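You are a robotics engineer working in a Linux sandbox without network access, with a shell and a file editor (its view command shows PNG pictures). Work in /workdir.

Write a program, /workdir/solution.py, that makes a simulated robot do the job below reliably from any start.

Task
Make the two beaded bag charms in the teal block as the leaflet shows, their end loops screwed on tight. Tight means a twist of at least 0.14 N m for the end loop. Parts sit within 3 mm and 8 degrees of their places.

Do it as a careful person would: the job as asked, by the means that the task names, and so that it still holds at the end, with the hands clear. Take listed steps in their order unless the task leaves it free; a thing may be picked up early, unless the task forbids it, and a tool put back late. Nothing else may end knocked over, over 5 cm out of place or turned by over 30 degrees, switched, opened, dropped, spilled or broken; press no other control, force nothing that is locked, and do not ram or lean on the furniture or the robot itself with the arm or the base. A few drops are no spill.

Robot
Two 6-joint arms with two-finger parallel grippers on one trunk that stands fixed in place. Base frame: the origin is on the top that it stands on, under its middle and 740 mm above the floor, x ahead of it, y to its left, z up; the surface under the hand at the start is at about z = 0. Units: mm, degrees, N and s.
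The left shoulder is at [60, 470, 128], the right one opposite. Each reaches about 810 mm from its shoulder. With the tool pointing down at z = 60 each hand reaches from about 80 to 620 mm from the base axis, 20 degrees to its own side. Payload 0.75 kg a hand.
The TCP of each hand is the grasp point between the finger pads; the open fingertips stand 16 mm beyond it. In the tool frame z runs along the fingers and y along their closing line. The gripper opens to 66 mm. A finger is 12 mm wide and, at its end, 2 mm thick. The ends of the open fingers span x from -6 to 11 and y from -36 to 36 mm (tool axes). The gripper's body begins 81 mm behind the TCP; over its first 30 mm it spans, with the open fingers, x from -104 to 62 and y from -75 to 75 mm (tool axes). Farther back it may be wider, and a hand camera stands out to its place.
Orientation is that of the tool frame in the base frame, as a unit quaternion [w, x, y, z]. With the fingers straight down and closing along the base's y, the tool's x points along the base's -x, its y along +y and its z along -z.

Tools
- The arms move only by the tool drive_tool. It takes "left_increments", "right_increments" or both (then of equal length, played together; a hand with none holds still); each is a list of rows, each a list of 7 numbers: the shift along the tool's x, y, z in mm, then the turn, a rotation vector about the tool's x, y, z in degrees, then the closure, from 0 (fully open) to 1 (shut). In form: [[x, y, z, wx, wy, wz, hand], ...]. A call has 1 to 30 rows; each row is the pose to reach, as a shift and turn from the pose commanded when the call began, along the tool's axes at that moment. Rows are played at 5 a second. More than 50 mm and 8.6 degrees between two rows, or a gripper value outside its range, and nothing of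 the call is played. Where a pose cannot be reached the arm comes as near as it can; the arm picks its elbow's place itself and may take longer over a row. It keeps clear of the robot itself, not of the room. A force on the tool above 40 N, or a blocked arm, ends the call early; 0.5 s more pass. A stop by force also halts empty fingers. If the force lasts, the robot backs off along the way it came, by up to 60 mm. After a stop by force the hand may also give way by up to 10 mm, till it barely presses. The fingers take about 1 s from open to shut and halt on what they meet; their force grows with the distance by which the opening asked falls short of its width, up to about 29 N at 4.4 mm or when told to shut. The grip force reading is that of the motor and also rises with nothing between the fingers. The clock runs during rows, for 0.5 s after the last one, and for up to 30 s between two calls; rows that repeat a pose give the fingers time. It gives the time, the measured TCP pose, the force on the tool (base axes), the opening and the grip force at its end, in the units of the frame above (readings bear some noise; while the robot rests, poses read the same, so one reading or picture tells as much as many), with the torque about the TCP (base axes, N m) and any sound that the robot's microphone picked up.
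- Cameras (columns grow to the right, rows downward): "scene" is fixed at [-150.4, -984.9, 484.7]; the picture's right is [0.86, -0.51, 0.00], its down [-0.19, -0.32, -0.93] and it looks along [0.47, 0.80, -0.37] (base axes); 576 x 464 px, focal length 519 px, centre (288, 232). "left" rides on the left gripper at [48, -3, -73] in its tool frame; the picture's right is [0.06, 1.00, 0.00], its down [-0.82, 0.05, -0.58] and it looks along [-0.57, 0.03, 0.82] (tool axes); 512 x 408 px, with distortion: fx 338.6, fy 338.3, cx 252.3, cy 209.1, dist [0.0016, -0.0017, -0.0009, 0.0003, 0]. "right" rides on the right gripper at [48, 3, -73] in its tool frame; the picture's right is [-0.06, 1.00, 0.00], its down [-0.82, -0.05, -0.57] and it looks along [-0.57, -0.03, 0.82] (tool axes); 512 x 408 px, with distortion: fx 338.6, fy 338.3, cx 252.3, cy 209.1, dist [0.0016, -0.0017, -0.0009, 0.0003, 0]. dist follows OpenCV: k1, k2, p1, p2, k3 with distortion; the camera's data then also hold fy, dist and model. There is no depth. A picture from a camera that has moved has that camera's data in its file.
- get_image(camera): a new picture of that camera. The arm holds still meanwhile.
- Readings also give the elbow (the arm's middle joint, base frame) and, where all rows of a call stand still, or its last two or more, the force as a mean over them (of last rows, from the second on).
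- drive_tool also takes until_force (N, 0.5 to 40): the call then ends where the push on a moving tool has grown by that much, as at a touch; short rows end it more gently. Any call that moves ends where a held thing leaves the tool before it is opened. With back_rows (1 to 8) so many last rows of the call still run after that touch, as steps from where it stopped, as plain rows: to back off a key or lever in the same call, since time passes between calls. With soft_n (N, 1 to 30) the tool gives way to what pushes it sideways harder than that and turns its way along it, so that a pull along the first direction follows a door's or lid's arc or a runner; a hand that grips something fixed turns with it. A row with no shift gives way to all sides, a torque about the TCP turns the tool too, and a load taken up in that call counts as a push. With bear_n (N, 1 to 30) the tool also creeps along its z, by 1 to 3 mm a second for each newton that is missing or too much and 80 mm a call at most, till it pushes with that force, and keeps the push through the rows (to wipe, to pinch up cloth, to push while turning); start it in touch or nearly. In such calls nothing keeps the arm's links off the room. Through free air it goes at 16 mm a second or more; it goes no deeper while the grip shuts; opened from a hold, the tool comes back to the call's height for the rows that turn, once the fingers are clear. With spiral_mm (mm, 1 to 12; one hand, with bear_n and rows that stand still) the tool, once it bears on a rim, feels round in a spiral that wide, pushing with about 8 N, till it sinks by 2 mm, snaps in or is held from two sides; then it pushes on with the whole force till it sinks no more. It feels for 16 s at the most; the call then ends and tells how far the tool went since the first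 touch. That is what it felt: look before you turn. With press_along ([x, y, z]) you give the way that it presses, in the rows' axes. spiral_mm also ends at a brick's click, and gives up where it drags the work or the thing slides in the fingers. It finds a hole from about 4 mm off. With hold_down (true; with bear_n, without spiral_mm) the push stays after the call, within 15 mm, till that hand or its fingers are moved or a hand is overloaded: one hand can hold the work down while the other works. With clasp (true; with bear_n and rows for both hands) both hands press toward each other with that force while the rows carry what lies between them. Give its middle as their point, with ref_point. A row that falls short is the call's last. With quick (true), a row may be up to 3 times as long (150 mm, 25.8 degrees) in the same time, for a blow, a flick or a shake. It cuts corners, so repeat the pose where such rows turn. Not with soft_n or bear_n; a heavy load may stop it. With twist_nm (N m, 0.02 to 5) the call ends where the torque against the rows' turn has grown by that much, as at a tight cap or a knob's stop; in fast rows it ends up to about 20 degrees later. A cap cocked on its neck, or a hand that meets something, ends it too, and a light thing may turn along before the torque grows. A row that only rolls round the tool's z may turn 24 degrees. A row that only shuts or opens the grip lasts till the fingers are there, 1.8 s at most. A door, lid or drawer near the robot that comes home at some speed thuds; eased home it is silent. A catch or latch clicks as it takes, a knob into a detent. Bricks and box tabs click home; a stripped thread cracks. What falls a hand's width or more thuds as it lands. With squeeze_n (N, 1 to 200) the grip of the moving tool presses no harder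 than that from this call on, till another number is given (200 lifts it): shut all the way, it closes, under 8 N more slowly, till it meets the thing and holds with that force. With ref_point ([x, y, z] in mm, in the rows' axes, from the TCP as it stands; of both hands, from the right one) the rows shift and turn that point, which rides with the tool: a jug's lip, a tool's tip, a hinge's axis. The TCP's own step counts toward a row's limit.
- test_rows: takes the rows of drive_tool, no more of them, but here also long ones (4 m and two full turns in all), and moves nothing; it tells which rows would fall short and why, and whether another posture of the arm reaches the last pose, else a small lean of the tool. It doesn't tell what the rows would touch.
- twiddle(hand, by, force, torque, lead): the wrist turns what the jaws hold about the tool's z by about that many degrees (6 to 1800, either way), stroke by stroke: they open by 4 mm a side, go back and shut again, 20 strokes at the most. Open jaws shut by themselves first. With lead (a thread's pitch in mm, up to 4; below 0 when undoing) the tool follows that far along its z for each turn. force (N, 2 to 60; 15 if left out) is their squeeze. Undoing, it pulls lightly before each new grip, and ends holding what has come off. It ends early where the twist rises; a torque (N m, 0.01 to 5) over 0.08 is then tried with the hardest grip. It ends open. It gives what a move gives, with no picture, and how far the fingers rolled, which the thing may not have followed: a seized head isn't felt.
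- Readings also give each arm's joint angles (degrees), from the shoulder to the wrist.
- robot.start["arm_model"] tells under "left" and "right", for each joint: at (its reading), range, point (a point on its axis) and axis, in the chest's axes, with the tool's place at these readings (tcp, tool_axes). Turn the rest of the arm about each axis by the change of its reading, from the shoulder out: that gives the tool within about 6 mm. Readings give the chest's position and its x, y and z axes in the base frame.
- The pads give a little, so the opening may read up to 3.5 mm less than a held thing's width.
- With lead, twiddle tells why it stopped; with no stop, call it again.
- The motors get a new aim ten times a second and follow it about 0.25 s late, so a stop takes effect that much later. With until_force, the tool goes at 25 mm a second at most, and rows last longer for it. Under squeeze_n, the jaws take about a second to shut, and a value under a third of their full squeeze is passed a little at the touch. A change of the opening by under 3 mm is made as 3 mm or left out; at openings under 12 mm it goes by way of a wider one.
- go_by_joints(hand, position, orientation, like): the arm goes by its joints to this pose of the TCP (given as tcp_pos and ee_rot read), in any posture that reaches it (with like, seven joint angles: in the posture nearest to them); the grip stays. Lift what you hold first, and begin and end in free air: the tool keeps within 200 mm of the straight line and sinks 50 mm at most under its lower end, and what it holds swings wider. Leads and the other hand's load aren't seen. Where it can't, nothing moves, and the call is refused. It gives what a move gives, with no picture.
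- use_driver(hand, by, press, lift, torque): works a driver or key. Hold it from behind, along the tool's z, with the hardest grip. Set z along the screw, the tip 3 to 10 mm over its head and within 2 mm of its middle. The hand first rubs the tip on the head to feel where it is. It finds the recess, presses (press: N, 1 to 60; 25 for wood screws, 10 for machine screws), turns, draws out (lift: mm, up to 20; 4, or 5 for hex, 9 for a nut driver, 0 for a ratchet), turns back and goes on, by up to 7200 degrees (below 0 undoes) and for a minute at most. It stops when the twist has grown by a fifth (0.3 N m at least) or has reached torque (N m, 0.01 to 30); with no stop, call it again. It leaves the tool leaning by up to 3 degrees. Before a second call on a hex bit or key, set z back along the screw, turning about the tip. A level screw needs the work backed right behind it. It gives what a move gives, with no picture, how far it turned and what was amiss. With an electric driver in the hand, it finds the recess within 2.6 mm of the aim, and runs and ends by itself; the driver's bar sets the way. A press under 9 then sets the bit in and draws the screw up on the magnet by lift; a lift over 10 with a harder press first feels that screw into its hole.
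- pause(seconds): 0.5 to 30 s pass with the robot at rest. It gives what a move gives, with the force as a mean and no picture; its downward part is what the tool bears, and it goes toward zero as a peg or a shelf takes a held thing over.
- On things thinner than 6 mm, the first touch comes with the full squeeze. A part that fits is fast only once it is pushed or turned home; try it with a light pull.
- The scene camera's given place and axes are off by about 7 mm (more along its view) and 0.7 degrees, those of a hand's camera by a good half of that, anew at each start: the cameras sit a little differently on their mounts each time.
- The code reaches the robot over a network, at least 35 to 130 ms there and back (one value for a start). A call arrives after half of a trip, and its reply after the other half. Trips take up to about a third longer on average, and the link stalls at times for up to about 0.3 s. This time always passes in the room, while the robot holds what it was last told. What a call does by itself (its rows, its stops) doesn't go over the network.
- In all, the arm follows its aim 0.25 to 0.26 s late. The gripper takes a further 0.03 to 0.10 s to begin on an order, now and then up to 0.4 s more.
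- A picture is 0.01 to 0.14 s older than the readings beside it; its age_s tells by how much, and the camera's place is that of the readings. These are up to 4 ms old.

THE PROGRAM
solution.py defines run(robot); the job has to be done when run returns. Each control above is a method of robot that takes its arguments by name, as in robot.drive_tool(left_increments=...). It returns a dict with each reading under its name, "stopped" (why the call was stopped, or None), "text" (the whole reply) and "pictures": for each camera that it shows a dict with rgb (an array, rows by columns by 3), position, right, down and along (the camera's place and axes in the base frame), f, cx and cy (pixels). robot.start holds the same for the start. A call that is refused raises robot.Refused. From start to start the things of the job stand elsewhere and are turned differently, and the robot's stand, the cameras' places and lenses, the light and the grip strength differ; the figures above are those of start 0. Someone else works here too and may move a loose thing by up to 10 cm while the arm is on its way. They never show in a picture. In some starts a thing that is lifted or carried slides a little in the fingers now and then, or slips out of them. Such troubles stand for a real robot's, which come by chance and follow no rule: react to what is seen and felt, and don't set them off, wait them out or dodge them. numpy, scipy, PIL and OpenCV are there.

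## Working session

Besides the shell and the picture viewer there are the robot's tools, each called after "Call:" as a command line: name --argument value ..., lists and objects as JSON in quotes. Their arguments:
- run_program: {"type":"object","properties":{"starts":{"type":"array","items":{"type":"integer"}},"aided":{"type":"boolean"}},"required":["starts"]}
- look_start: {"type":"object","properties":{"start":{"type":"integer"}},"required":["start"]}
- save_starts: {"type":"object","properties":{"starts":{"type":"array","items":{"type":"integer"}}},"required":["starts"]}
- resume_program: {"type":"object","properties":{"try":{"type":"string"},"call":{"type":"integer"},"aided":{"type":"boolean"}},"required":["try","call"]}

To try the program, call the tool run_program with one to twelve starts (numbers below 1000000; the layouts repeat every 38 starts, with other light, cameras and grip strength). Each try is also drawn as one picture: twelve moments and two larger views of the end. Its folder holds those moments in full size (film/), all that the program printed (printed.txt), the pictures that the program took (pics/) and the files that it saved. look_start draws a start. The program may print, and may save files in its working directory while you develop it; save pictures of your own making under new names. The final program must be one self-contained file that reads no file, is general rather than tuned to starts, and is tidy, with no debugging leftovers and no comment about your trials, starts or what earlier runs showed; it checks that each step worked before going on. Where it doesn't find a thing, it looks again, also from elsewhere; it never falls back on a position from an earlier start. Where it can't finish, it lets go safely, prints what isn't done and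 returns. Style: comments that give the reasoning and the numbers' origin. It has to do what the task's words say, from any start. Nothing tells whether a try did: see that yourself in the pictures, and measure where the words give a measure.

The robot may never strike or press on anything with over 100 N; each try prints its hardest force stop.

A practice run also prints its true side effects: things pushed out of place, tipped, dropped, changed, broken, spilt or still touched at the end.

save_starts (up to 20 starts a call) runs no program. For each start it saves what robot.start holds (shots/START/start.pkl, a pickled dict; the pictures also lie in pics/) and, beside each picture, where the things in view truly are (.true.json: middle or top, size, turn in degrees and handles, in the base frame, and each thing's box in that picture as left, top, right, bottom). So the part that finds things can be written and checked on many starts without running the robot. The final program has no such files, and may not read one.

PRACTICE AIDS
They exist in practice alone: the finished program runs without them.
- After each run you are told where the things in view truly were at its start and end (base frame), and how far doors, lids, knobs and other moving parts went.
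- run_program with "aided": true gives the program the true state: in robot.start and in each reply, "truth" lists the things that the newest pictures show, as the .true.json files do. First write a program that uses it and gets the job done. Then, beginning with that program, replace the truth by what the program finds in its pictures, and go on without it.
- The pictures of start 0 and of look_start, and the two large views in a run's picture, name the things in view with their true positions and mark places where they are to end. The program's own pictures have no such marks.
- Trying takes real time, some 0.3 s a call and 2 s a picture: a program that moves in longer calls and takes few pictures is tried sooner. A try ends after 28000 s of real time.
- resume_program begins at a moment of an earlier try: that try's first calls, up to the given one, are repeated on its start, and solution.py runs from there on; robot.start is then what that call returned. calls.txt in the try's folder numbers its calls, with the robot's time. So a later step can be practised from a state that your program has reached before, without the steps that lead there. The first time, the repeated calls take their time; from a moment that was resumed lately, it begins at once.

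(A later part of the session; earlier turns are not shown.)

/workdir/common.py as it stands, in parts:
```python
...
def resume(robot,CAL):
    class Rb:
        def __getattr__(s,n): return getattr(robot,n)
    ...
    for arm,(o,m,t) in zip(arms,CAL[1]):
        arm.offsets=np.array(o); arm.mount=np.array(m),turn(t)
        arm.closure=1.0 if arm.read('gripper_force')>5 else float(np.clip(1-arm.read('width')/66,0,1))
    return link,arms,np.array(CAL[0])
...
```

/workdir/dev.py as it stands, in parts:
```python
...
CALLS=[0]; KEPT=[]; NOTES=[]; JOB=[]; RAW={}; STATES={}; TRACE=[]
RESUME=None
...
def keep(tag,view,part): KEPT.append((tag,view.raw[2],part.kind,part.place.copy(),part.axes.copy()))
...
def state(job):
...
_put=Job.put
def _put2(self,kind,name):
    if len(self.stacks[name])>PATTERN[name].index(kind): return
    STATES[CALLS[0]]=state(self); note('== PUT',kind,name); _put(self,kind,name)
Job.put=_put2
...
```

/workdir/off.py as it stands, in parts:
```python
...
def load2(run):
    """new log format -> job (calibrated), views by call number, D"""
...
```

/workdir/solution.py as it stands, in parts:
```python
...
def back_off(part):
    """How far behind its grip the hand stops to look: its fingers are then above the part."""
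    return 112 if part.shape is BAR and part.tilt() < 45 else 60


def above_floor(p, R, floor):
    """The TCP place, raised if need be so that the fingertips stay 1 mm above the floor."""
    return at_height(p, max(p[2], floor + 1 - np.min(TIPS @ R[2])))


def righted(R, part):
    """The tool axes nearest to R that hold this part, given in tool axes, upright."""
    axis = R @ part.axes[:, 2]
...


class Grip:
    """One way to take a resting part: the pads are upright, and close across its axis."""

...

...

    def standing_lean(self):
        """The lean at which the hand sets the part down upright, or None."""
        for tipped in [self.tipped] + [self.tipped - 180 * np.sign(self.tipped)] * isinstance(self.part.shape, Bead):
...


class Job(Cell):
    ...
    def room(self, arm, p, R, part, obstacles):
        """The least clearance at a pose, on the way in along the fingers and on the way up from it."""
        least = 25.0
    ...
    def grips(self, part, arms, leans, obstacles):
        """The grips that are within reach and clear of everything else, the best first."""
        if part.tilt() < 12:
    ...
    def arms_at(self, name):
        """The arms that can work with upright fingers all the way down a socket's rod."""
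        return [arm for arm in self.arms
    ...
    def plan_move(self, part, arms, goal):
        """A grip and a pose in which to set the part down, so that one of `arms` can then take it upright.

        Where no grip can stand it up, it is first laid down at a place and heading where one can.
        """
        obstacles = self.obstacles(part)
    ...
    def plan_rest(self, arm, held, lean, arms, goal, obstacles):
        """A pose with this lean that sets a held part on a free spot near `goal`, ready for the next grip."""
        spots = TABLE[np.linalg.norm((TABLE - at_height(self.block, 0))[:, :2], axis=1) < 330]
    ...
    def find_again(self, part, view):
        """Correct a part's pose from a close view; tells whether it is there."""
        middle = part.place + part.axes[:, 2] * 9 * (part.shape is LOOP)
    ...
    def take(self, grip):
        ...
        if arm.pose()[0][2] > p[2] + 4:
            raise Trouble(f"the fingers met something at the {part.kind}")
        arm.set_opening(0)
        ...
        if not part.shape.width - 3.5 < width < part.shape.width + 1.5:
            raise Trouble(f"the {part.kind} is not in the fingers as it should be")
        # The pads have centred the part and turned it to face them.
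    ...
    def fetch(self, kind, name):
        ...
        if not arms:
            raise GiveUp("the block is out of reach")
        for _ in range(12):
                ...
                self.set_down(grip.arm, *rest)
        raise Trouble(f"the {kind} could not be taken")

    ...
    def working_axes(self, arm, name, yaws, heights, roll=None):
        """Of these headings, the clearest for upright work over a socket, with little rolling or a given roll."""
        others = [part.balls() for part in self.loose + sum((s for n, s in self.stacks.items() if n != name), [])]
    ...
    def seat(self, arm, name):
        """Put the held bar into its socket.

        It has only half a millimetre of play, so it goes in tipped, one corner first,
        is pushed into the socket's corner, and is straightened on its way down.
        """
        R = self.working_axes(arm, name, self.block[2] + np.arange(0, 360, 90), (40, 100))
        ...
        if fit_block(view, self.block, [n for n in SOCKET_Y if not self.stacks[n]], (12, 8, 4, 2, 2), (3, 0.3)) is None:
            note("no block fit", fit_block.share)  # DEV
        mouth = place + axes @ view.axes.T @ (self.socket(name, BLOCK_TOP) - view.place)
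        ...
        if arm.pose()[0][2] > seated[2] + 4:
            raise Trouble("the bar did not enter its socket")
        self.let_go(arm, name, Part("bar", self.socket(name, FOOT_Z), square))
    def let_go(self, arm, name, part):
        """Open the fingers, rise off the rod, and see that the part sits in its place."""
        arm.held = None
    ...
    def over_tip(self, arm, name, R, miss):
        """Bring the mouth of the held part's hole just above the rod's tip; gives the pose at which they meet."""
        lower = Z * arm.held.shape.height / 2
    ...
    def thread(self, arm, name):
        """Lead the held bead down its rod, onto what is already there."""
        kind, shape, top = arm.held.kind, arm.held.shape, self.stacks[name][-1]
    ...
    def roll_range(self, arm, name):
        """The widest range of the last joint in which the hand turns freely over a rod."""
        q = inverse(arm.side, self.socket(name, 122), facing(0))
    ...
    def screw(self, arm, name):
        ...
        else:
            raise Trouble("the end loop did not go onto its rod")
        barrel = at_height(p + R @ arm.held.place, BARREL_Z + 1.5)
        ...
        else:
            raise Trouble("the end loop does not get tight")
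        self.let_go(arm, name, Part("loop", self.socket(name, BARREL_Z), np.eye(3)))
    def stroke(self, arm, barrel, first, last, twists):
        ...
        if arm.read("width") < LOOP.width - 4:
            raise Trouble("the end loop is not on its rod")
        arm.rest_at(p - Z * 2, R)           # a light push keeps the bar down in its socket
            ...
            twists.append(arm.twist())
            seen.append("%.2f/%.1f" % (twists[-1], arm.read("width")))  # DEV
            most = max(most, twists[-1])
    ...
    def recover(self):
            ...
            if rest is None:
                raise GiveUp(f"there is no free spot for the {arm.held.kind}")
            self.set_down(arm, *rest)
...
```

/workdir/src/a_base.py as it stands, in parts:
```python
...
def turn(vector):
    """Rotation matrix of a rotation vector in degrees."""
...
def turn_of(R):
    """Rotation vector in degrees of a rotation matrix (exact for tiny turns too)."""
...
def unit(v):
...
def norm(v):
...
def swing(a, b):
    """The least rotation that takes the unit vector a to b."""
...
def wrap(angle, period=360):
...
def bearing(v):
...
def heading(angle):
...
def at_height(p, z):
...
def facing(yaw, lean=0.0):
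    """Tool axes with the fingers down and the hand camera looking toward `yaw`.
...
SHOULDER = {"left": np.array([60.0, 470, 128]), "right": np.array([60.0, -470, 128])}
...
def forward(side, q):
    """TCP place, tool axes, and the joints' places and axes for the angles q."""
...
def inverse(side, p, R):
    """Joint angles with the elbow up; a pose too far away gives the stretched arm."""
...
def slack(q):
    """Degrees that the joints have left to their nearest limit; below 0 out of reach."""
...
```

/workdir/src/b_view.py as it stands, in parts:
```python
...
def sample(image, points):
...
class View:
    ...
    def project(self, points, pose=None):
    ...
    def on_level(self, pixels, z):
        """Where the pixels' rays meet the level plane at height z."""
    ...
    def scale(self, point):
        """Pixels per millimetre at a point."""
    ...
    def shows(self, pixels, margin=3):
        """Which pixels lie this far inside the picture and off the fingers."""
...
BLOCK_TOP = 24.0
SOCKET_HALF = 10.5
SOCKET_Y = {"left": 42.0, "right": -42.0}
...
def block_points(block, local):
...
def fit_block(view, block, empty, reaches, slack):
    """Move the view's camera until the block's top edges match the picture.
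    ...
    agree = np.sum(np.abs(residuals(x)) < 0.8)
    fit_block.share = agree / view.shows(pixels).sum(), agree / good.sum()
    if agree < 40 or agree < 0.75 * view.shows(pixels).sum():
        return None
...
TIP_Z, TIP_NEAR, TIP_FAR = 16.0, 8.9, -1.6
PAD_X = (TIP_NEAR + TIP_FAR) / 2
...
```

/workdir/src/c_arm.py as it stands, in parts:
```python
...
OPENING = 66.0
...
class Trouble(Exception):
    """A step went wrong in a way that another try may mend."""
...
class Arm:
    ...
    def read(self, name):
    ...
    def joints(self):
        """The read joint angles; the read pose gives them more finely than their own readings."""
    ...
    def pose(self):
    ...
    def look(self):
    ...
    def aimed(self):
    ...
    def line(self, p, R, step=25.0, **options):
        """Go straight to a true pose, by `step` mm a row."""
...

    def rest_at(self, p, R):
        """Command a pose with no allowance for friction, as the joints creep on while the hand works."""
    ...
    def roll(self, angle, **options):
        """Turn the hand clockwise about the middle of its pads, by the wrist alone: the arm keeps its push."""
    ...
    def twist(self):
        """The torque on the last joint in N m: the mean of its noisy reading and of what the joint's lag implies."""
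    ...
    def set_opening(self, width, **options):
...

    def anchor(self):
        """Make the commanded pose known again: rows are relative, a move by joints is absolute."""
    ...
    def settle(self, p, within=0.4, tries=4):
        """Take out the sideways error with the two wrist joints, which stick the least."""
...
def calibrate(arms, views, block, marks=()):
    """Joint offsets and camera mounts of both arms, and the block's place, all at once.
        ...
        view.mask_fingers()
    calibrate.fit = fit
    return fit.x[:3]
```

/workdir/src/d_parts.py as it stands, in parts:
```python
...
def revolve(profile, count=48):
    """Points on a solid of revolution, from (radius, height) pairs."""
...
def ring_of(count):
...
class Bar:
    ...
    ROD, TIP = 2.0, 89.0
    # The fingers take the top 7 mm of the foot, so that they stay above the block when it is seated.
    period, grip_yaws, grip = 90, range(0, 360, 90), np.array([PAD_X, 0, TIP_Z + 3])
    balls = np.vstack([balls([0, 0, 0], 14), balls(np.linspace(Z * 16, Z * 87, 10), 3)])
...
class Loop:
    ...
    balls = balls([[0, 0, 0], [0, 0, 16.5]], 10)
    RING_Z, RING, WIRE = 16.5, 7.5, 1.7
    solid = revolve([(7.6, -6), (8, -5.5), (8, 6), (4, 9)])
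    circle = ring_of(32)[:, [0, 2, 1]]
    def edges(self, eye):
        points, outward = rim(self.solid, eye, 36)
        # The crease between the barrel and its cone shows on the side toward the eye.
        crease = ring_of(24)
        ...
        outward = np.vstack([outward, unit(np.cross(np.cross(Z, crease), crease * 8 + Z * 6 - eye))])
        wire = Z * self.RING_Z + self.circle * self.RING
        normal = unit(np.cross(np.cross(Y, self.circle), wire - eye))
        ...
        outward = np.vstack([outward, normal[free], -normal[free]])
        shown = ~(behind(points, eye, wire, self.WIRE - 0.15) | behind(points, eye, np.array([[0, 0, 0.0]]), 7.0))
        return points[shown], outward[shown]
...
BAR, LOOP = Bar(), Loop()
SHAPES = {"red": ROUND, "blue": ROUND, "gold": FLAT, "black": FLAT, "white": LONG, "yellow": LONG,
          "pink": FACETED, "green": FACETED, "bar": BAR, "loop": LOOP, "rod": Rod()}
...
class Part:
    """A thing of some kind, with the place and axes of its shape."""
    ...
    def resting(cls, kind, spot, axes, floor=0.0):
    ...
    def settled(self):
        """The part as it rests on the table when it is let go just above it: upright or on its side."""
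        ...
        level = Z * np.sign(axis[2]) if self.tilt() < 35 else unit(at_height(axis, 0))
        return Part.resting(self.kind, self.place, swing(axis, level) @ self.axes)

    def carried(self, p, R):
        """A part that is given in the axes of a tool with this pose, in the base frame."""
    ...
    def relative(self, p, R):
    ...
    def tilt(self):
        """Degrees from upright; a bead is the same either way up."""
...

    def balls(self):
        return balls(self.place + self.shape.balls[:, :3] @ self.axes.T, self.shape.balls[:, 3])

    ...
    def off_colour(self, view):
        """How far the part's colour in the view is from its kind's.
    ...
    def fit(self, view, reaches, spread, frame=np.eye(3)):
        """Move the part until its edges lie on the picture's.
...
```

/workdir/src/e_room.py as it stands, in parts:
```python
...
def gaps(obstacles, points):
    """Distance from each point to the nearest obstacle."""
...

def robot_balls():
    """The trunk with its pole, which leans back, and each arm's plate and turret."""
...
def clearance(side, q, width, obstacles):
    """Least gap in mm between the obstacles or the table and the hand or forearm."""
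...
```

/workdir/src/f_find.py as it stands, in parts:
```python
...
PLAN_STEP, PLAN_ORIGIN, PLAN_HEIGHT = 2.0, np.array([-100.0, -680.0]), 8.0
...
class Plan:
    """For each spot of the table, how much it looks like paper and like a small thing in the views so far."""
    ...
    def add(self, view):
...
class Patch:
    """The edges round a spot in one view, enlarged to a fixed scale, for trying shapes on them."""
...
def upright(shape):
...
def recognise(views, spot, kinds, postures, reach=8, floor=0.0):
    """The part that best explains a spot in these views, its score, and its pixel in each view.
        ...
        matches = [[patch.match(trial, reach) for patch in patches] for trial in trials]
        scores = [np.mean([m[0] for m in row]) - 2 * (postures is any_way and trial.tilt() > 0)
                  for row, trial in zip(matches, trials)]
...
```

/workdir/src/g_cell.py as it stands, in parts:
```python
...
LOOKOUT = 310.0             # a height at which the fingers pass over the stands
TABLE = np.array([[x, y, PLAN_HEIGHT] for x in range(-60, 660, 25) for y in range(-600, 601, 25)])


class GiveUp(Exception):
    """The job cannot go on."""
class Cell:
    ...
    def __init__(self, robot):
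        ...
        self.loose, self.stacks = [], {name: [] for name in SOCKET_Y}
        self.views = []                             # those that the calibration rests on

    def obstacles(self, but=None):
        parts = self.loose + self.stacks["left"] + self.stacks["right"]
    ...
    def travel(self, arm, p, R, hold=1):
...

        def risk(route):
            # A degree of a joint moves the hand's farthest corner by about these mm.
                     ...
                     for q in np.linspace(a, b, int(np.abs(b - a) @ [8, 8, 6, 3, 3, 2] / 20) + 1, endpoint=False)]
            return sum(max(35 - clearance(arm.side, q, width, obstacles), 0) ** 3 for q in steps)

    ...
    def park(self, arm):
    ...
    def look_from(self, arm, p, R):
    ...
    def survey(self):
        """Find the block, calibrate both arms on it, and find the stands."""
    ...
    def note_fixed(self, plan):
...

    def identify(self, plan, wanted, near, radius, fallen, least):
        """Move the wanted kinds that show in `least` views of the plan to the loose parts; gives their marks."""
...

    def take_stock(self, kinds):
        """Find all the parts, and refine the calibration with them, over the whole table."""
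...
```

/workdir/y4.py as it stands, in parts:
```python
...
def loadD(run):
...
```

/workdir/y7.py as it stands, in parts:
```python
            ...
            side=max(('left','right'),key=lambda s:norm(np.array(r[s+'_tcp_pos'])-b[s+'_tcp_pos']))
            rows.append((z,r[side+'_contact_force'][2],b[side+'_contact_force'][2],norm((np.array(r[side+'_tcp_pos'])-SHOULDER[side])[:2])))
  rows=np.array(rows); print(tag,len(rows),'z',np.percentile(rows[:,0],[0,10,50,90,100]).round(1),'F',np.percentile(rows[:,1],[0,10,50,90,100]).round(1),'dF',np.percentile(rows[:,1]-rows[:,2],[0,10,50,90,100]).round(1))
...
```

View /workdir/tmp/k.png

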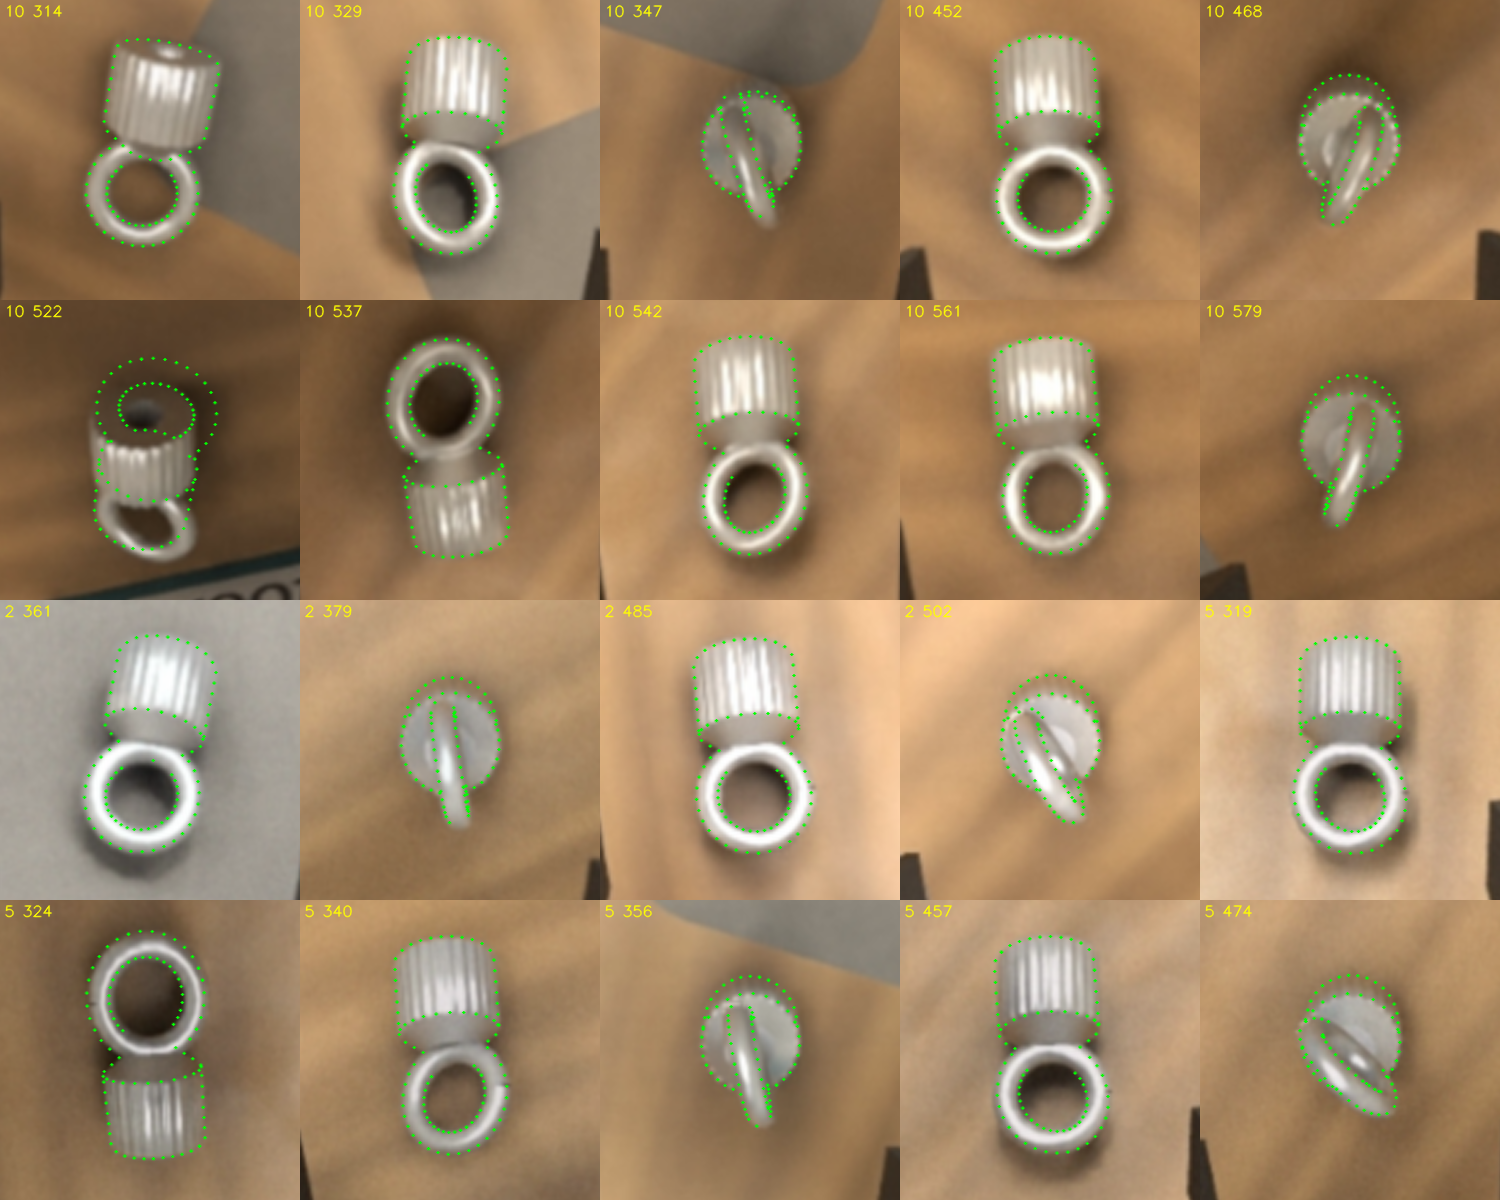

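```bash
cd /workdir && python3 - <<'EOF'
import re
s=open('src/d_parts.py').read()
old=s[s.index("        # The crease between the barrel and its cone shows"):s.index("        wire = Z * self.RING_Z")]
new='''        # From above, the crease between the barrel and its cone shows; from below, the lower rim and the hole.
        level = self.CREASE if eye[2] > 0 else -self.height / 2
        arc = ring_of(24)[ring_of(24) @ eye > 12]
        points = np.vstack([points, arc * self.width / 2 + Z * level])
        outward = np.vstack([outward, unit(np.cross(np.cross(Z, arc), arc * self.width / 2 + Z * level - eye))])
        if eye[2] < -0.35 * norm(eye):
            points = np.vstack([points, ring_of(10) * self.HOLE + Z * level])
            outward = np.vstack([outward, -ring_of(10)])
'''
s=s.replace(old,new).replace("    RING_Z, RING, WIRE = 16.5, 7.5, 1.7\n","    RING_Z, RING, WIRE, CREASE, HOLE = 16.5, 7.5, 1.7, 6.0, 2.8\n")
s=s.replace("np.array([[0, 0, 0.0]]), 7.0))","np.zeros((1, 3)), 5.9))") if False else s
open('src/d_parts.py','w').write(s)
EOF
cat > y8.py <<'EOF'
from off import *
S=[]
for s in (10,2,5,6,8,9):
  job,V,D=load2(f'025_start{s}')
  for t,c,kind,p,A in D['kept']:
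    if t in('hover','held') and kind=='loop' and (s,c) not in((10,522),(10,529),(10,347),(10,355),(10,476),(10,483),(10,494),(9,320)) and not (s==10 and c>500): S.append((t,V[c],p,A))
  del V
print(len(S))
def total(P):
    LOOP.RING_Z,LOOP.RING,LOOP.WIRE,LOOP.CREASE=P[:4]; r,b,ct,cr=P[4:8]
    LOOP.solid=revolve([(r-0.4,b),(r,b+0.5),(r,P[3]),(cr,ct)]); LOOP.width=2*r
    out=[]
    for t,v,p,A in S:
        part=Part('loop',p,A); ly=part.tilt()>12
        if t=='hover': m=part.fit(v,(3,2),(2,2,0.1,0.05,12 if ly else 0.1,6),turn(Z*bearing(A[:,0])))
        else: m=part.fit(v,(3,2),(1.5,0.3,0.15,0.3,0.5,3),v.tool[1])
        out.append(m)
    return np.array(out)
P=np.array([16.5,7.5,1.7,6,8,-6,9,4.]); best=total(P); print(best.mean())
for it in range(2):
  for i,d in enumerate([.3,.15,.1,.4,.15,.4,.6,.6]):
    for sg in(1,-1):
        n=0
        while n<4:
            Q=P.copy(); Q[i]+=sg*d; o=total(Q)
            if o.mean()>best.mean()+0.001: P,best=Q,o; n+=1
            else: break
        if n: break
  print(P,best.mean(),np.percentile(best,[0,10,50]))
EOF
time python3 y8.py
```

```text
57
0.7736645110291486
[16.5   7.35  1.7   6.    8.   -6.    9.    3.4 ] 0.7806424892446504 [0.56 0.67 0.76]
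[16.5   7.35  1.7   6.    8.   -6.    9.    3.4 ] 0.7806424892446504 [0.56 0.67 0.76]
real	0m14.147s
user	0m14.626s
sys	0m0.575s
```

```bash
cd /workdir && sed -i 's/RING_Z, RING, WIRE, CREASE, HOLE = 16.5, 7.5, 1.7, 6.0, 2.8/RING_Z, RING, WIRE, CREASE, HOLE = 16.5, 7.4, 1.7, 6.0, 2.8/; s/(8, 6), (4, 9)\])/(8, 6), (3.5, 9)])/' src/d_parts.py && sed -n 14,40p runs/025_start6/notes.txt | cut -c1-150; cat > y9.py <<'EOF'
from y4 import *
job,D=loadD('025_start6')
for c,n,r,aims,helds in D['trace']:
    if 47<=c<=58:
        job.link.readings=r; a=job.active or job.arms[0]
        print(c,n,r['t'],r['stopped'],[(a.pose()[0].round(0),a.read('width')) for a in job.arms],[(t['centre'],t['tilt']) for t in r['truth'] if t['name']=='charm bar'],[k for k in r if 'left' not in k and 'right' not in k and k not in('t','stopped','truth','chest position','chest axes')])
EOF
python3 y9.py; sed -n 50,57p runs/025_start6/calls.txt | cut -c1-200
```

```text
45 85 found gold [ 297.2 -385.2    4.5] 0 37 5
45 85 found white [296.1 101.1  10. ] 0 36 8
45 85 found loop [ 301.8 -329.7    8. ] 90 32 6
45 85 calibration [264.4 -89.9   0.6] 15 14 5.019150944788721
45 85 == PUT bar left
45 85 fetch bar left right [197.7  28.2  10. ] 60 0 5.9 None
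48 109 again bar [198.7  27.8  10. ] [ 1.  -0.5 -0. ] 0 66 0.75 0.14
51 113 down bar [ 0.2 -1.2 -0.8]
52 115 gripped 19.2 22.6
55 119 TROUBLE the bar slipped out
60 126 found bar [209.4 -33.5  10. ] 90 80 2
60 126 fetch bar left right [209.4 -33.5  10. ] 180 -20 14.1 [207.4  77.2  21. ]
63 133 again bar [211.5 -33.5  10.1] [ 2.1 -0.1  0.1] 90 105 0.65 0.14
66 136 down bar [-0.4  0.8 -0. ]
67 138 gripped 19.2 22.5
72 144   slid? [ 5.2 -0.9 -8.1] [0.3 9.3 0.8] 0.63
72 144 held bar [ 3.3  0.  13. ] [ 5.2 -0.9 -8.1] [0.3 9.3 0.8] 0.4
74 146 set down [0.7 1.  5.2]
76 149 fetch bar left left [215.4  76.2  10.2] 164 -40 9.7 [195.3  30.5  21.2]
80 163 again bar [201.4  78.   10. ] [-13.9   1.8  -0.2] 90 11 0.25 0.08
80 163 again bar [201.4  78.   10. ] [-13.9   1.8  -0.2] 90 9 0.25 0.08
84 172 found bar [293.2  49.9  10. ] 90 98 2
84 172 fetch bar left left [293.2  49.9  10. ] 164 -40 15.2 [195.3  30.5  21.2]
86 178 again bar [295.2  49.6  10. ] [ 2.1 -0.3  0. ] 90 122 0.83 0.13
89 182 down bar [-0.3 -0.8  0.2]
90 183 gripped 19.2 22.9
95 191   slid? [ 1.8  0.1 -3.1] [ 0.1 -1.5  0.4] 0.79
47 drive_tool 109.3 None [(array([249., 430., 311.]), 65.9), (array([197.,  32., 140.]), 37.1)] [([195.0, 28.0, 49.0], 0), ([331.0, -213.0, 49.0], 0)] []
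49 drive_tool 110.4 None [(array([249., 430., 312.]), 65.9), (array([199.,  32., 119.]), 37.1)] [([195.0, 28.0, 49.0], 0), ([331.0, -213.0, 49.0], 0)] []
50 drive_tool 111.8 None [(array([249., 430., 312.]), 65.9), (array([201.,  30.,  39.]), 37.1)] [([195.0, 28.0, 49.0], 0), ([331.0, -213.0, 49.0], 0)] []
51 drive_tool 113.2 None [(array([249., 430., 312.]), 65.9), (array([201.,  30.,  28.]), 37.1)] [([195.0, 28.0, 49.0], 0), ([331.0, -213.0, 49.0], 0)] []
52 drive_tool 114.6 None [(array([249., 430., 312.]), 65.9), (array([200.,  30.,  28.]), 19.2)] [([196.0, 28.0, 49.0], 0), ([331.0, -213.0, 49.0], 0)] []
53 drive_tool 115.7 None [(array([249., 430., 312.]), 65.9), (array([201.,  32.,  64.]), 12.5)] [([204.0, 39.0, 50.0], 6), ([331.0, -213.0, 49.0], 0)] []
54 drive_tool 118.6 None [(array([249., 430., 313.]), 65.9), (array([266., -49., 101.]), 0.0)] [([272.0, -49.0, 86.0], 1), ([331.0, -213.0, 49.0], 0)] []
56 drive_tool 120.2 None [(array([249., 430., 313.]), 65.9), (array([266., -48., 160.]), 0.0)] [([273.0, -49.0, 145.0], 1), ([331.0, -213.0, 49.0], 0)] []
57 drive_tool 123.3 None [(array([249., 430., 313.]), 65.9), (array([ 131., -139.,  311.]), 65.6)] [([166.0, -33.0, 10.0], 90), ([331.0, -213.0, 49.0], 0)] []
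50 111.8 s drive_tool
51 113.2 s drive_tool
52 114.6 s drive_tool
53 115.7 s drive_tool
54 118.6 s drive_tool
55 118.7 s get_image
56 120.2 s drive_tool
57 123.3 s drive_tool
```

```bash
cd /workdir && cat > y9.py <<'EOF'
from y4 import *
for run,lo,hi in(('025_start9',312,319),('025_start10',545,551)):
  job,D=loadD(run)
  for c,n,r,aims,helds in D['trace']:
    if lo<=c<=hi:
        job.link.readings=r
        for a,h in zip(job.arms,helds):
            if h: print(c,n,a.side,a.pose()[0].round(0),(a.joints()+a.offsets).round(0),a.pose()[1][:,2].round(2))
EOF
python3 y9.py; grep -h ' rod ' runs/025_start*/notes.txt | sed 's/.*\]//' | sort -n | awk '{printf "%s/%s ",$1,$2}' | cut -c1-300;echo; grep -h ' placed ' runs/025_start*/notes.txt | sed 's/\[.*\]//' | awk '{k=$4; if(!(k in m)||$5<m[k])m[k]=$5; if($6>o[k])o[k]=$6} END{for(k in m)print k,m[k],o[k]}'
```

```text
314 drive_tool left [193. 159.  50.] [-87.   0. 138.  63.  40.  67.] [ 0.59 -0.25 -0.77]
315 drive_tool left [221. 194.  17.] [-65.   8. 125.  11.  49.  90.] [ 0.13  0.07 -0.99]
316 go_by_joints left [221. 194.  17.] [-65.   8. 125.  12.  48.  90.] [ 0.13  0.07 -0.99]
317 drive_tool left [221. 194.  57.] [-65.   3. 122.  10.  56.  92.] [ 0.13  0.07 -0.99]
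318 drive_tool left [219. 202.  56.] [-57.   2. 123.  -5.  56. -34.] [-0.07 -0.02 -1.  ]
319 drive_tool left [220. 203.  57.] [-54.   1. 124. -10.  56. -78.] [-0.12 -0.08 -0.99]
547 drive_tool right [ 111. -119.   49.] [ 63.   3. 134.  62.  41.  67.] [-0.38  0.52 -0.77]
548 drive_tool right [  72. -170.   18.] [ 82.   4. 129.  12.  47.  94.] [-0.15  0.02 -0.99]
549 go_by_joints right [  73. -169.   18.] [ 82.   4. 130.  12.  47.  94.] [-0.15  0.03 -0.99]
550 drive_tool right [  73. -170.   58.] [ 82.  -1. 126.  11.  55.  96.] [-0.15  0.02 -0.99]
551 drive_tool right [  64. -177.   56.] [ 92.  -1. 127.  -4.  56. -28.] [ 0.06 -0.02 -1.  ]
-11.0/0.27 -7.3/0.19 -7.3/0.21 4.0/0.84 4.2/0.91 5.1/0.91 5.2/0.74 5.5/0.86 5.6/0.98 5.8/0.84 5.9/0.91 6.2/0.82 6.3/0.93 6.4/0.88 6.6/0.84 6.6/0.84 6.6/0.93 6.7/0.95 6.7/0.98 6.8/0.77 6.9/0.86 6.9/0.93 7.0/0.98 7.1/0.88 7.1/0.89 7.1/0.93 7.2/0.84 7.2/0.86 7.2/0.98 7.3/0.8 7.3/0.84 7.3/0.95 7.4/0.81 

gold 33 0.41
loop 29 0.13
red 38 0.11
yellow 37 0.22
white 36 0.12
pink 41 0.15
black 31 0.18
blue 32 0.12
green 23 0.15
bar 73 0.21
```

```bash
cd /workdir && for s in 2 5 6 8 9 11 12; do echo "== $s $(grep -m1 gripped runs/025_start$s/notes.txt | cut -d' ' -f5)"; grep twists runs/025_start$s/notes.txt | grep -E '0\.(1[2-9]|[23])[0-9]?/' | sed 's/\[.*//; s/0\.0[0-7]\/[0-9.]* //g' | cut -c1-200; done; grep -h gripped runs/025_start*/notes.txt | awk '{print int($5)}' | sort -n | uniq -c | tr '\n' ';'
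```

```text
== 2 32.8
478 741 twists 0.08/14.2 0.16/14.2 0.21/14.2 0.24/14.2 0.28/14.2 
600 978 twists 0.13/14.2 0.12/14.2 0.21/14.2 0.20/14.2 0.24/14.2 0.28/14.2 
== 5 29.4
450 741 twists 0.14/14.3 0.18/14.3 0.23/14.3 0.26/14.4 
577 986 twists 0.13/14.3 0.14/14.3 0.13/14.3 0.18/14.3 0.19/14.3 0.22/14.3 0.29/14.3 0.30/14.4 
== 6 22.6
555 946 twists 0.08/14.7 0.14/14.7 0.18/14.4 0.21/14.4 0.21/14.7 0.19/15.0 0.15/15.4 0.09/15.4 
685 1195 twists 0.14/14.4 0.18/14.4 0.21/14.4 0.24/14.4 0.27/14.4 
== 8 33.2
452 712 twists -0.09/14.3 0.11/14.3 0.17/14.3 0.19/14.3 0.20/14.3 0.24/14.3 0.24/14.3 
585 963 twists 0.12/14.3 0.16/14.3 0.19/14.3 0.22/14.3 0.28/14.3 
== 9 33.2
441 718 twists 0.08/14.2 0.13/14.2 0.12/14.2 0.13/14.2 0.16/14.2 0.20/14.2 0.20/14.2 0.25/14.4 0.29/14.4 
573 965 twists 0.09/14.2 0.11/14.2 0.15/14.2 0.15/14.2 0.18/14.2 0.21/14.2 0.28/14.2 0.29/14.2 
== 11 31.1
432 674 twists 0.08/14.2 0.18/14.2 0.19/14.2 0.25/14.2 0.24/14.2 
576 941 twists 0.10/14.2 0.12/14.2 0.11/14.2 0.14/14.2 0.22/14.2 0.21/14.2 0.28/14.4 0.31/14.4 
== 12 32.6
428 666 twists --0.09/14.3 0.19/14.3 0.17/14.3 0.25/14.3 0.26/14.3 
554 907 twists -0.12/14.3 0.12/14.3 0.15/14.3 0.16/14.3 0.21/14.3 0.23/14.3 0.29/14.3 
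      1 16;      4 19;      9 20;      1 21;     14 22;     11 23;     17 27;     11 28;      8 29;     18 30;     12 31;     46 32;     63 33;      1 34;
```

```bash
cd /workdir && cp -r src src_025 && python3 - <<'EOF'
def sub(path, old, new, count=1):
    s=open(path).read()
    assert old in s, (path, old[:60])
    open(path,'w').write(s.replace(old,new,count))
def cut(path, a, b, new):
    s=open(path).read(); i=s.index(a); j=s.index(b,i) if b else len(s)
    open(path,'w').write(s[:i]+new+s[j:])

# ---- arm
A='src/c_arm.py'
sub(A,'''    def rest_at(self, p, R):''','''    def lower(self, p, R, step):
        """Go down to a pose; gives the mm by which something has stopped the hand short of it.

        At long reach, friction alone may leave the hand 4 mm short. The force then
        reads under 4 N, and the rest of the way is asked for once more.
        """
        goal = p
        for _ in range(3):
            self.line(goal, R, step)
            short = self.pose()[0][2] - p[2]
            if short < 1.5 or self.read("contact_force")[2] > 6.5:
                break
            goal = goal - Z * short
        return short

    def rise(self, height):
        """Go straight up to this height, or as far as the joints allow."""
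        p, R = self.pose()
        reached = itertools.takewhile(lambda z: slack(inverse(self.side, at_height(p, z), R)) > -3,
                                      np.linspace(p[2], max(height, p[2]), 12))
        self.line(at_height(p, max(reached, default=p[2])), R, hold=2)

    def rest_at(self, p, R):''')
sub(A,'''    def anchor(self):''','''    def holding(self):
        """Whether the part is still in the fingers; the pads give, so the opening reads up to 3.5 mm less."""
        return self.held is not None and self.read("width") > self.held.shape.width - 5

    def anchor(self):''')
sub(A,'''    calibrate.fit = fit\n''','''    calibrate.fit = fit  # DEV\n''')
sub('src/b_view.py','''agree / good.sum()\n''','''agree / good.sum()  # DEV\n''')

# ---- parts
P='src/d_parts.py'
sub(P,'''    # The fingers take the top 7 mm of the foot, so that they stay above the block when it is seated.
    period, grip_yaws, grip = 90, range(0, 360, 90), np.array([PAD_X, 0, TIP_Z + 3])''',
'''    # The fingers take the top 8 mm of the foot, so that they stay above the block when it is seated.
    period, grip_yaws, grip = 90, range(0, 360, 90), np.array([PAD_X, 0, TIP_Z + 2])''')
sub(P,'''    def balls(self):
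        return balls(self.place''','''    def upright(self):
        return self.tilt() < 12

    def floor(self):
        """The height of what a resting part lies on: the table, or the block."""
        return BLOCK_TOP * (self.place[2] + np.min(self.shape.solid @ self.axes[2]) > BLOCK_TOP / 2)

    def balls(self):
        return balls(self.place''')
sub(P,'''        return Part.resting(self.kind, self.place, swing''','''        return Part.resting(self.kind, self.place, swing''')
sub('src/f_find.py','postures is any_way and trial.tilt() > 0','postures is any_way and not trial.upright()')

# ---- cell
C='src/g_cell.py'
sub(C,'''        self.views = []                             # those that the calibration rests on
''','''        self.views = []                             # those that the calibration rests on
        self.mistaken = []                          # places where a close look showed no part
''')
sub(C,'''        def risk(route):''','''        def room(q):
            place, axes = forward(arm.side, q)[:2]
            least = min(clearance(arm.side, q, width, obstacles), place[2] + TIP_Z * axes[2, 2] - abs(axes[2, 1]) * width / 2)
            if arm.held is not None:
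                load = arm.held.carried(place, axes).balls()
                least = min(least, np.min(np.minimum(load[:, 2], gaps(obstacles, load[:, :3])) - load[:, 3]))
            return least

        def risk(route):''')
sub(C,'max(35 - clearance(arm.side, q, width, obstacles), 0) ** 3','max(35 - room(q), 0) ** 3')
cut(C,'    def identify(self','    def take_stock','''    def identify(self, views, spots, wanted, postures, least, toll):
        """Move the wanted kinds that show at these spots in `least` views to the loose parts; gives their marks.

        Each spot's score is lessened by its toll.
        """
        found, marks = [], []
        for spot, cost in zip(spots, toll):
            floor = spot[2] - PLAN_HEIGHT
            best = [v for v in views if v.scale(spot) > 0.5 and v.shows(v.project(spot), 16 * v.scale(spot))]
            if cost < 24 and len(best) >= least and gaps(above(self.obstacles(), floor), [spot])[0] > 6:
                best = sorted(best, key=lambda view: -view.scale(spot))[:8]
                score, part, _ = recognise(best[:5], spot, set(wanted), postures, 12 if floor else 8, floor)
                found.append((score - cost - 5 * sum(norm(part.place - p) < 12 for p in self.mistaken), part, best))
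        for score, part, best in sorted(found, key=lambda entry: -entry[0]):
            if score > 16 and part.kind in wanted and gaps(above(self.obstacles(), part.floor()), [part.place])[0] > 2:
                note("found", part.kind, part.place, round(part.tilt()), round(score), len(best))  # DEV
                wanted.remove(part.kind)
                self.loose.append(part)
                matches = [(view, *Patch(view, part.place).match(part, 6)) for view in best]
                marks.append((part, [(view, pixel) for view, own, pixel in matches if own > 0.5 * score]))
        return marks

    def search(self, wanted, near, radius, fallen, views=()):
        """Look round `near`, then ever farther, until all the wanted kinds are among the loose parts.

        Parts that have fallen may lie in any way, and on the block too.
        """
        plan, marks = Plan(views), []
        distance = np.linalg.norm((TABLE - near)[:, :2], axis=1)
        interest = (np.exp(-(distance / radius) ** 4) + 0.03 * np.exp(-distance / 300)) * (gaps(self.fixed, TABLE) > 8)
        for view in views:
            interest *= 1 - 0.7 * view.shows(view.project(TABLE), 22) * (np.linalg.norm(TABLE - view.place, axis=1) < 600)
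        scan = self.scan(self.arms, interest)
        for count in range(17):
            if count:
                plan.add(next(scan))
            if not fallen:
                self.note_fixed(plan)
            if count % 2 == 0 and plan.views:
                spots = plan.spots()
                beyond = np.linalg.norm((spots - near)[:, :2], axis=1) - radius - 25 * count * fallen
                marks += self.identify(plan.views, spots, wanted, any_way if fallen else laid_out,
                                       2 if count < 8 else 1, 0.2 * np.maximum(beyond, 0))
            if wanted and fallen and count in (4, 12):
                self.identify(plan.views, block_points(self.block, ON_BLOCK), wanted, any_way, 2, np.zeros(len(ON_BLOCK)))
            if not wanted:
                break
        return plan.views, marks

''')
sub(C,'''for y in range(-600, 601, 25)])
''','''for y in range(-600, 601, 25)])
ON_BLOCK = np.array([[x, y, BLOCK_TOP + PLAN_HEIGHT] for x in (-23, 0, 23) for y in range(-63, 64, 21)])
''')
sub('src/e_room.py','''def robot_balls():''','''def above(obstacles, floor):
    """The obstacles that matter for work on a surface at this height."""
    return obstacles[obstacles[:, 2] > floor - 5]


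def robot_balls():''')
EOF
cat > src/h_job.py <<'EOF'


# ------------------------------------------------ taking and setting down

LEANS = (-42, 52)           # beyond these the camera or the housing opposite it meets the table
TIPS = np.array([[TIP_FAR, 0, TIP_Z], [TIP_NEAR, 0, TIP_Z]])


def opening_for(part):
    return part.shape.width + 17


def back_off(part):
    """How far behind its grip the hand stops to look: its fingers are then above the part."""
    return 112 if part.shape is BAR and part.tilt() < 45 else 60


def above_floor(p, R, floor):
    """The TCP place, raised if need be so that the fingertips stay 1 mm above the floor."""
    return at_height(p, max(p[2], floor + 1 - np.min(TIPS @ R[2])))


class Grip:
    """One way to take a resting part: the pads are upright, and close across its axis."""

    def __init__(self, arm, part, yaw, lean):
        self.arm, self.part, self.yaw, self.lean = arm, part, yaw, lean
        self.R = facing(yaw, lean)
        point = part.shape.grip if lean == 0 and part.upright() else np.array([PAD_X, 0, 13])
        self.p = above_floor(part.place - self.R @ point, self.R, part.floor())
        # How the part leans, counted like the tool's lean.
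        axis = part.axes[:, 2] * (np.sign(part.axes[2, 2] + 1e-6) if isinstance(part.shape, Bead) else 1)
        self.tipped = 0.0 if part.upright() else np.degrees(np.arctan2(-axis @ heading(yaw), axis[2]))

    def is_like(self, other):
        return self.arm is other.arm and norm(self.p - other.p) < 15 and norm(turn_of(self.R @ other.R.T)) < 20

    def standing_lean(self):
        """The lean at which the hand sets the part down upright, or None."""
        for tipped in [self.tipped] + [self.tipped - 180 * np.sign(self.tipped)] * isinstance(self.part.shape, Bead):
            if LEANS[0] <= self.lean - tipped <= LEANS[1]:
                return self.lean - tipped
        return None


class Picker(Cell):
    """Gets the loose parts upright into the fingers."""

    def __init__(self, robot):
        super().__init__(robot)
        self.failed = []                            # grips that went wrong
        self.lost_at = None                         # where a part was last seen or felt

    def room(self, arm, p, R, part, obstacles):
        """The least clearance at a pose, on the way in along the fingers and on the way up from it."""
        least, obstacles = 25.0, above(obstacles, part.floor())
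        for way in (0 * Z, -R[:, 2] * back_off(part), -R[:, 2] * back_off(part) / 2, -R[:, 2] * 15, Z * 35):
            q = inverse(arm.side, p + way, R)
            least = min(least, clearance(arm.side, q, opening_for(part), obstacles)) if slack(q) > 0 else -99
            if least < 0:
                break
        return least

    def grips(self, part, arms, leans, obstacles):
        """The grips that are within reach and clear of everything else, the best first."""
        if part.upright():
            yaws = bearing(part.axes[:, 0]) + np.array(part.shape.grip_yaws)
        else:
            yaws = bearing(part.axes[:, 2]) + np.array([0, 180])
        # A bar's own rod fits between upright fingers, but may meet a leaning hand.
        with_rod = np.vstack([obstacles, part.balls()[4:]])
        found = []
        for arm in arms:
            now = arm.joints()
            for yaw, lean in itertools.product(yaws, leans):
                grip = Grip(arm, part, yaw, lean)
                room = self.room(arm, grip.p, grip.R, part, with_rod if lean else obstacles)
                if room > 4:
                    q = inverse(arm.side, grip.p, grip.R)
                    # Room counts most, then an easy posture and a short way.
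                    grip.cost = (100 / room + max(10 - slack(q), 0) / 3 + abs(lean) / 20 + abs(q[5]) / 100
                                 + np.abs(q - now).max() / 100 + (arm is not self.active)
                                 + 6 * sum(map(grip.is_like, self.failed)))
                    found.append(grip)
        return sorted(found, key=lambda grip: grip.cost)

    def plan_move(self, part, arms, goal):
        """A grip and a pose in which to set the part down, so that one of `arms` can then take it upright.

        Where no grip can stand it up, it is first laid down at a place and heading where one can.
        """
        obstacles = self.obstacles(part)
        grips = self.grips(part, self.arms, (0, 15, -15, 30, -30, 45) if part.upright() else (0, 25, -20, 50, -40), obstacles)
        standing = [grip for grip in grips if grip.standing_lean() is not None]
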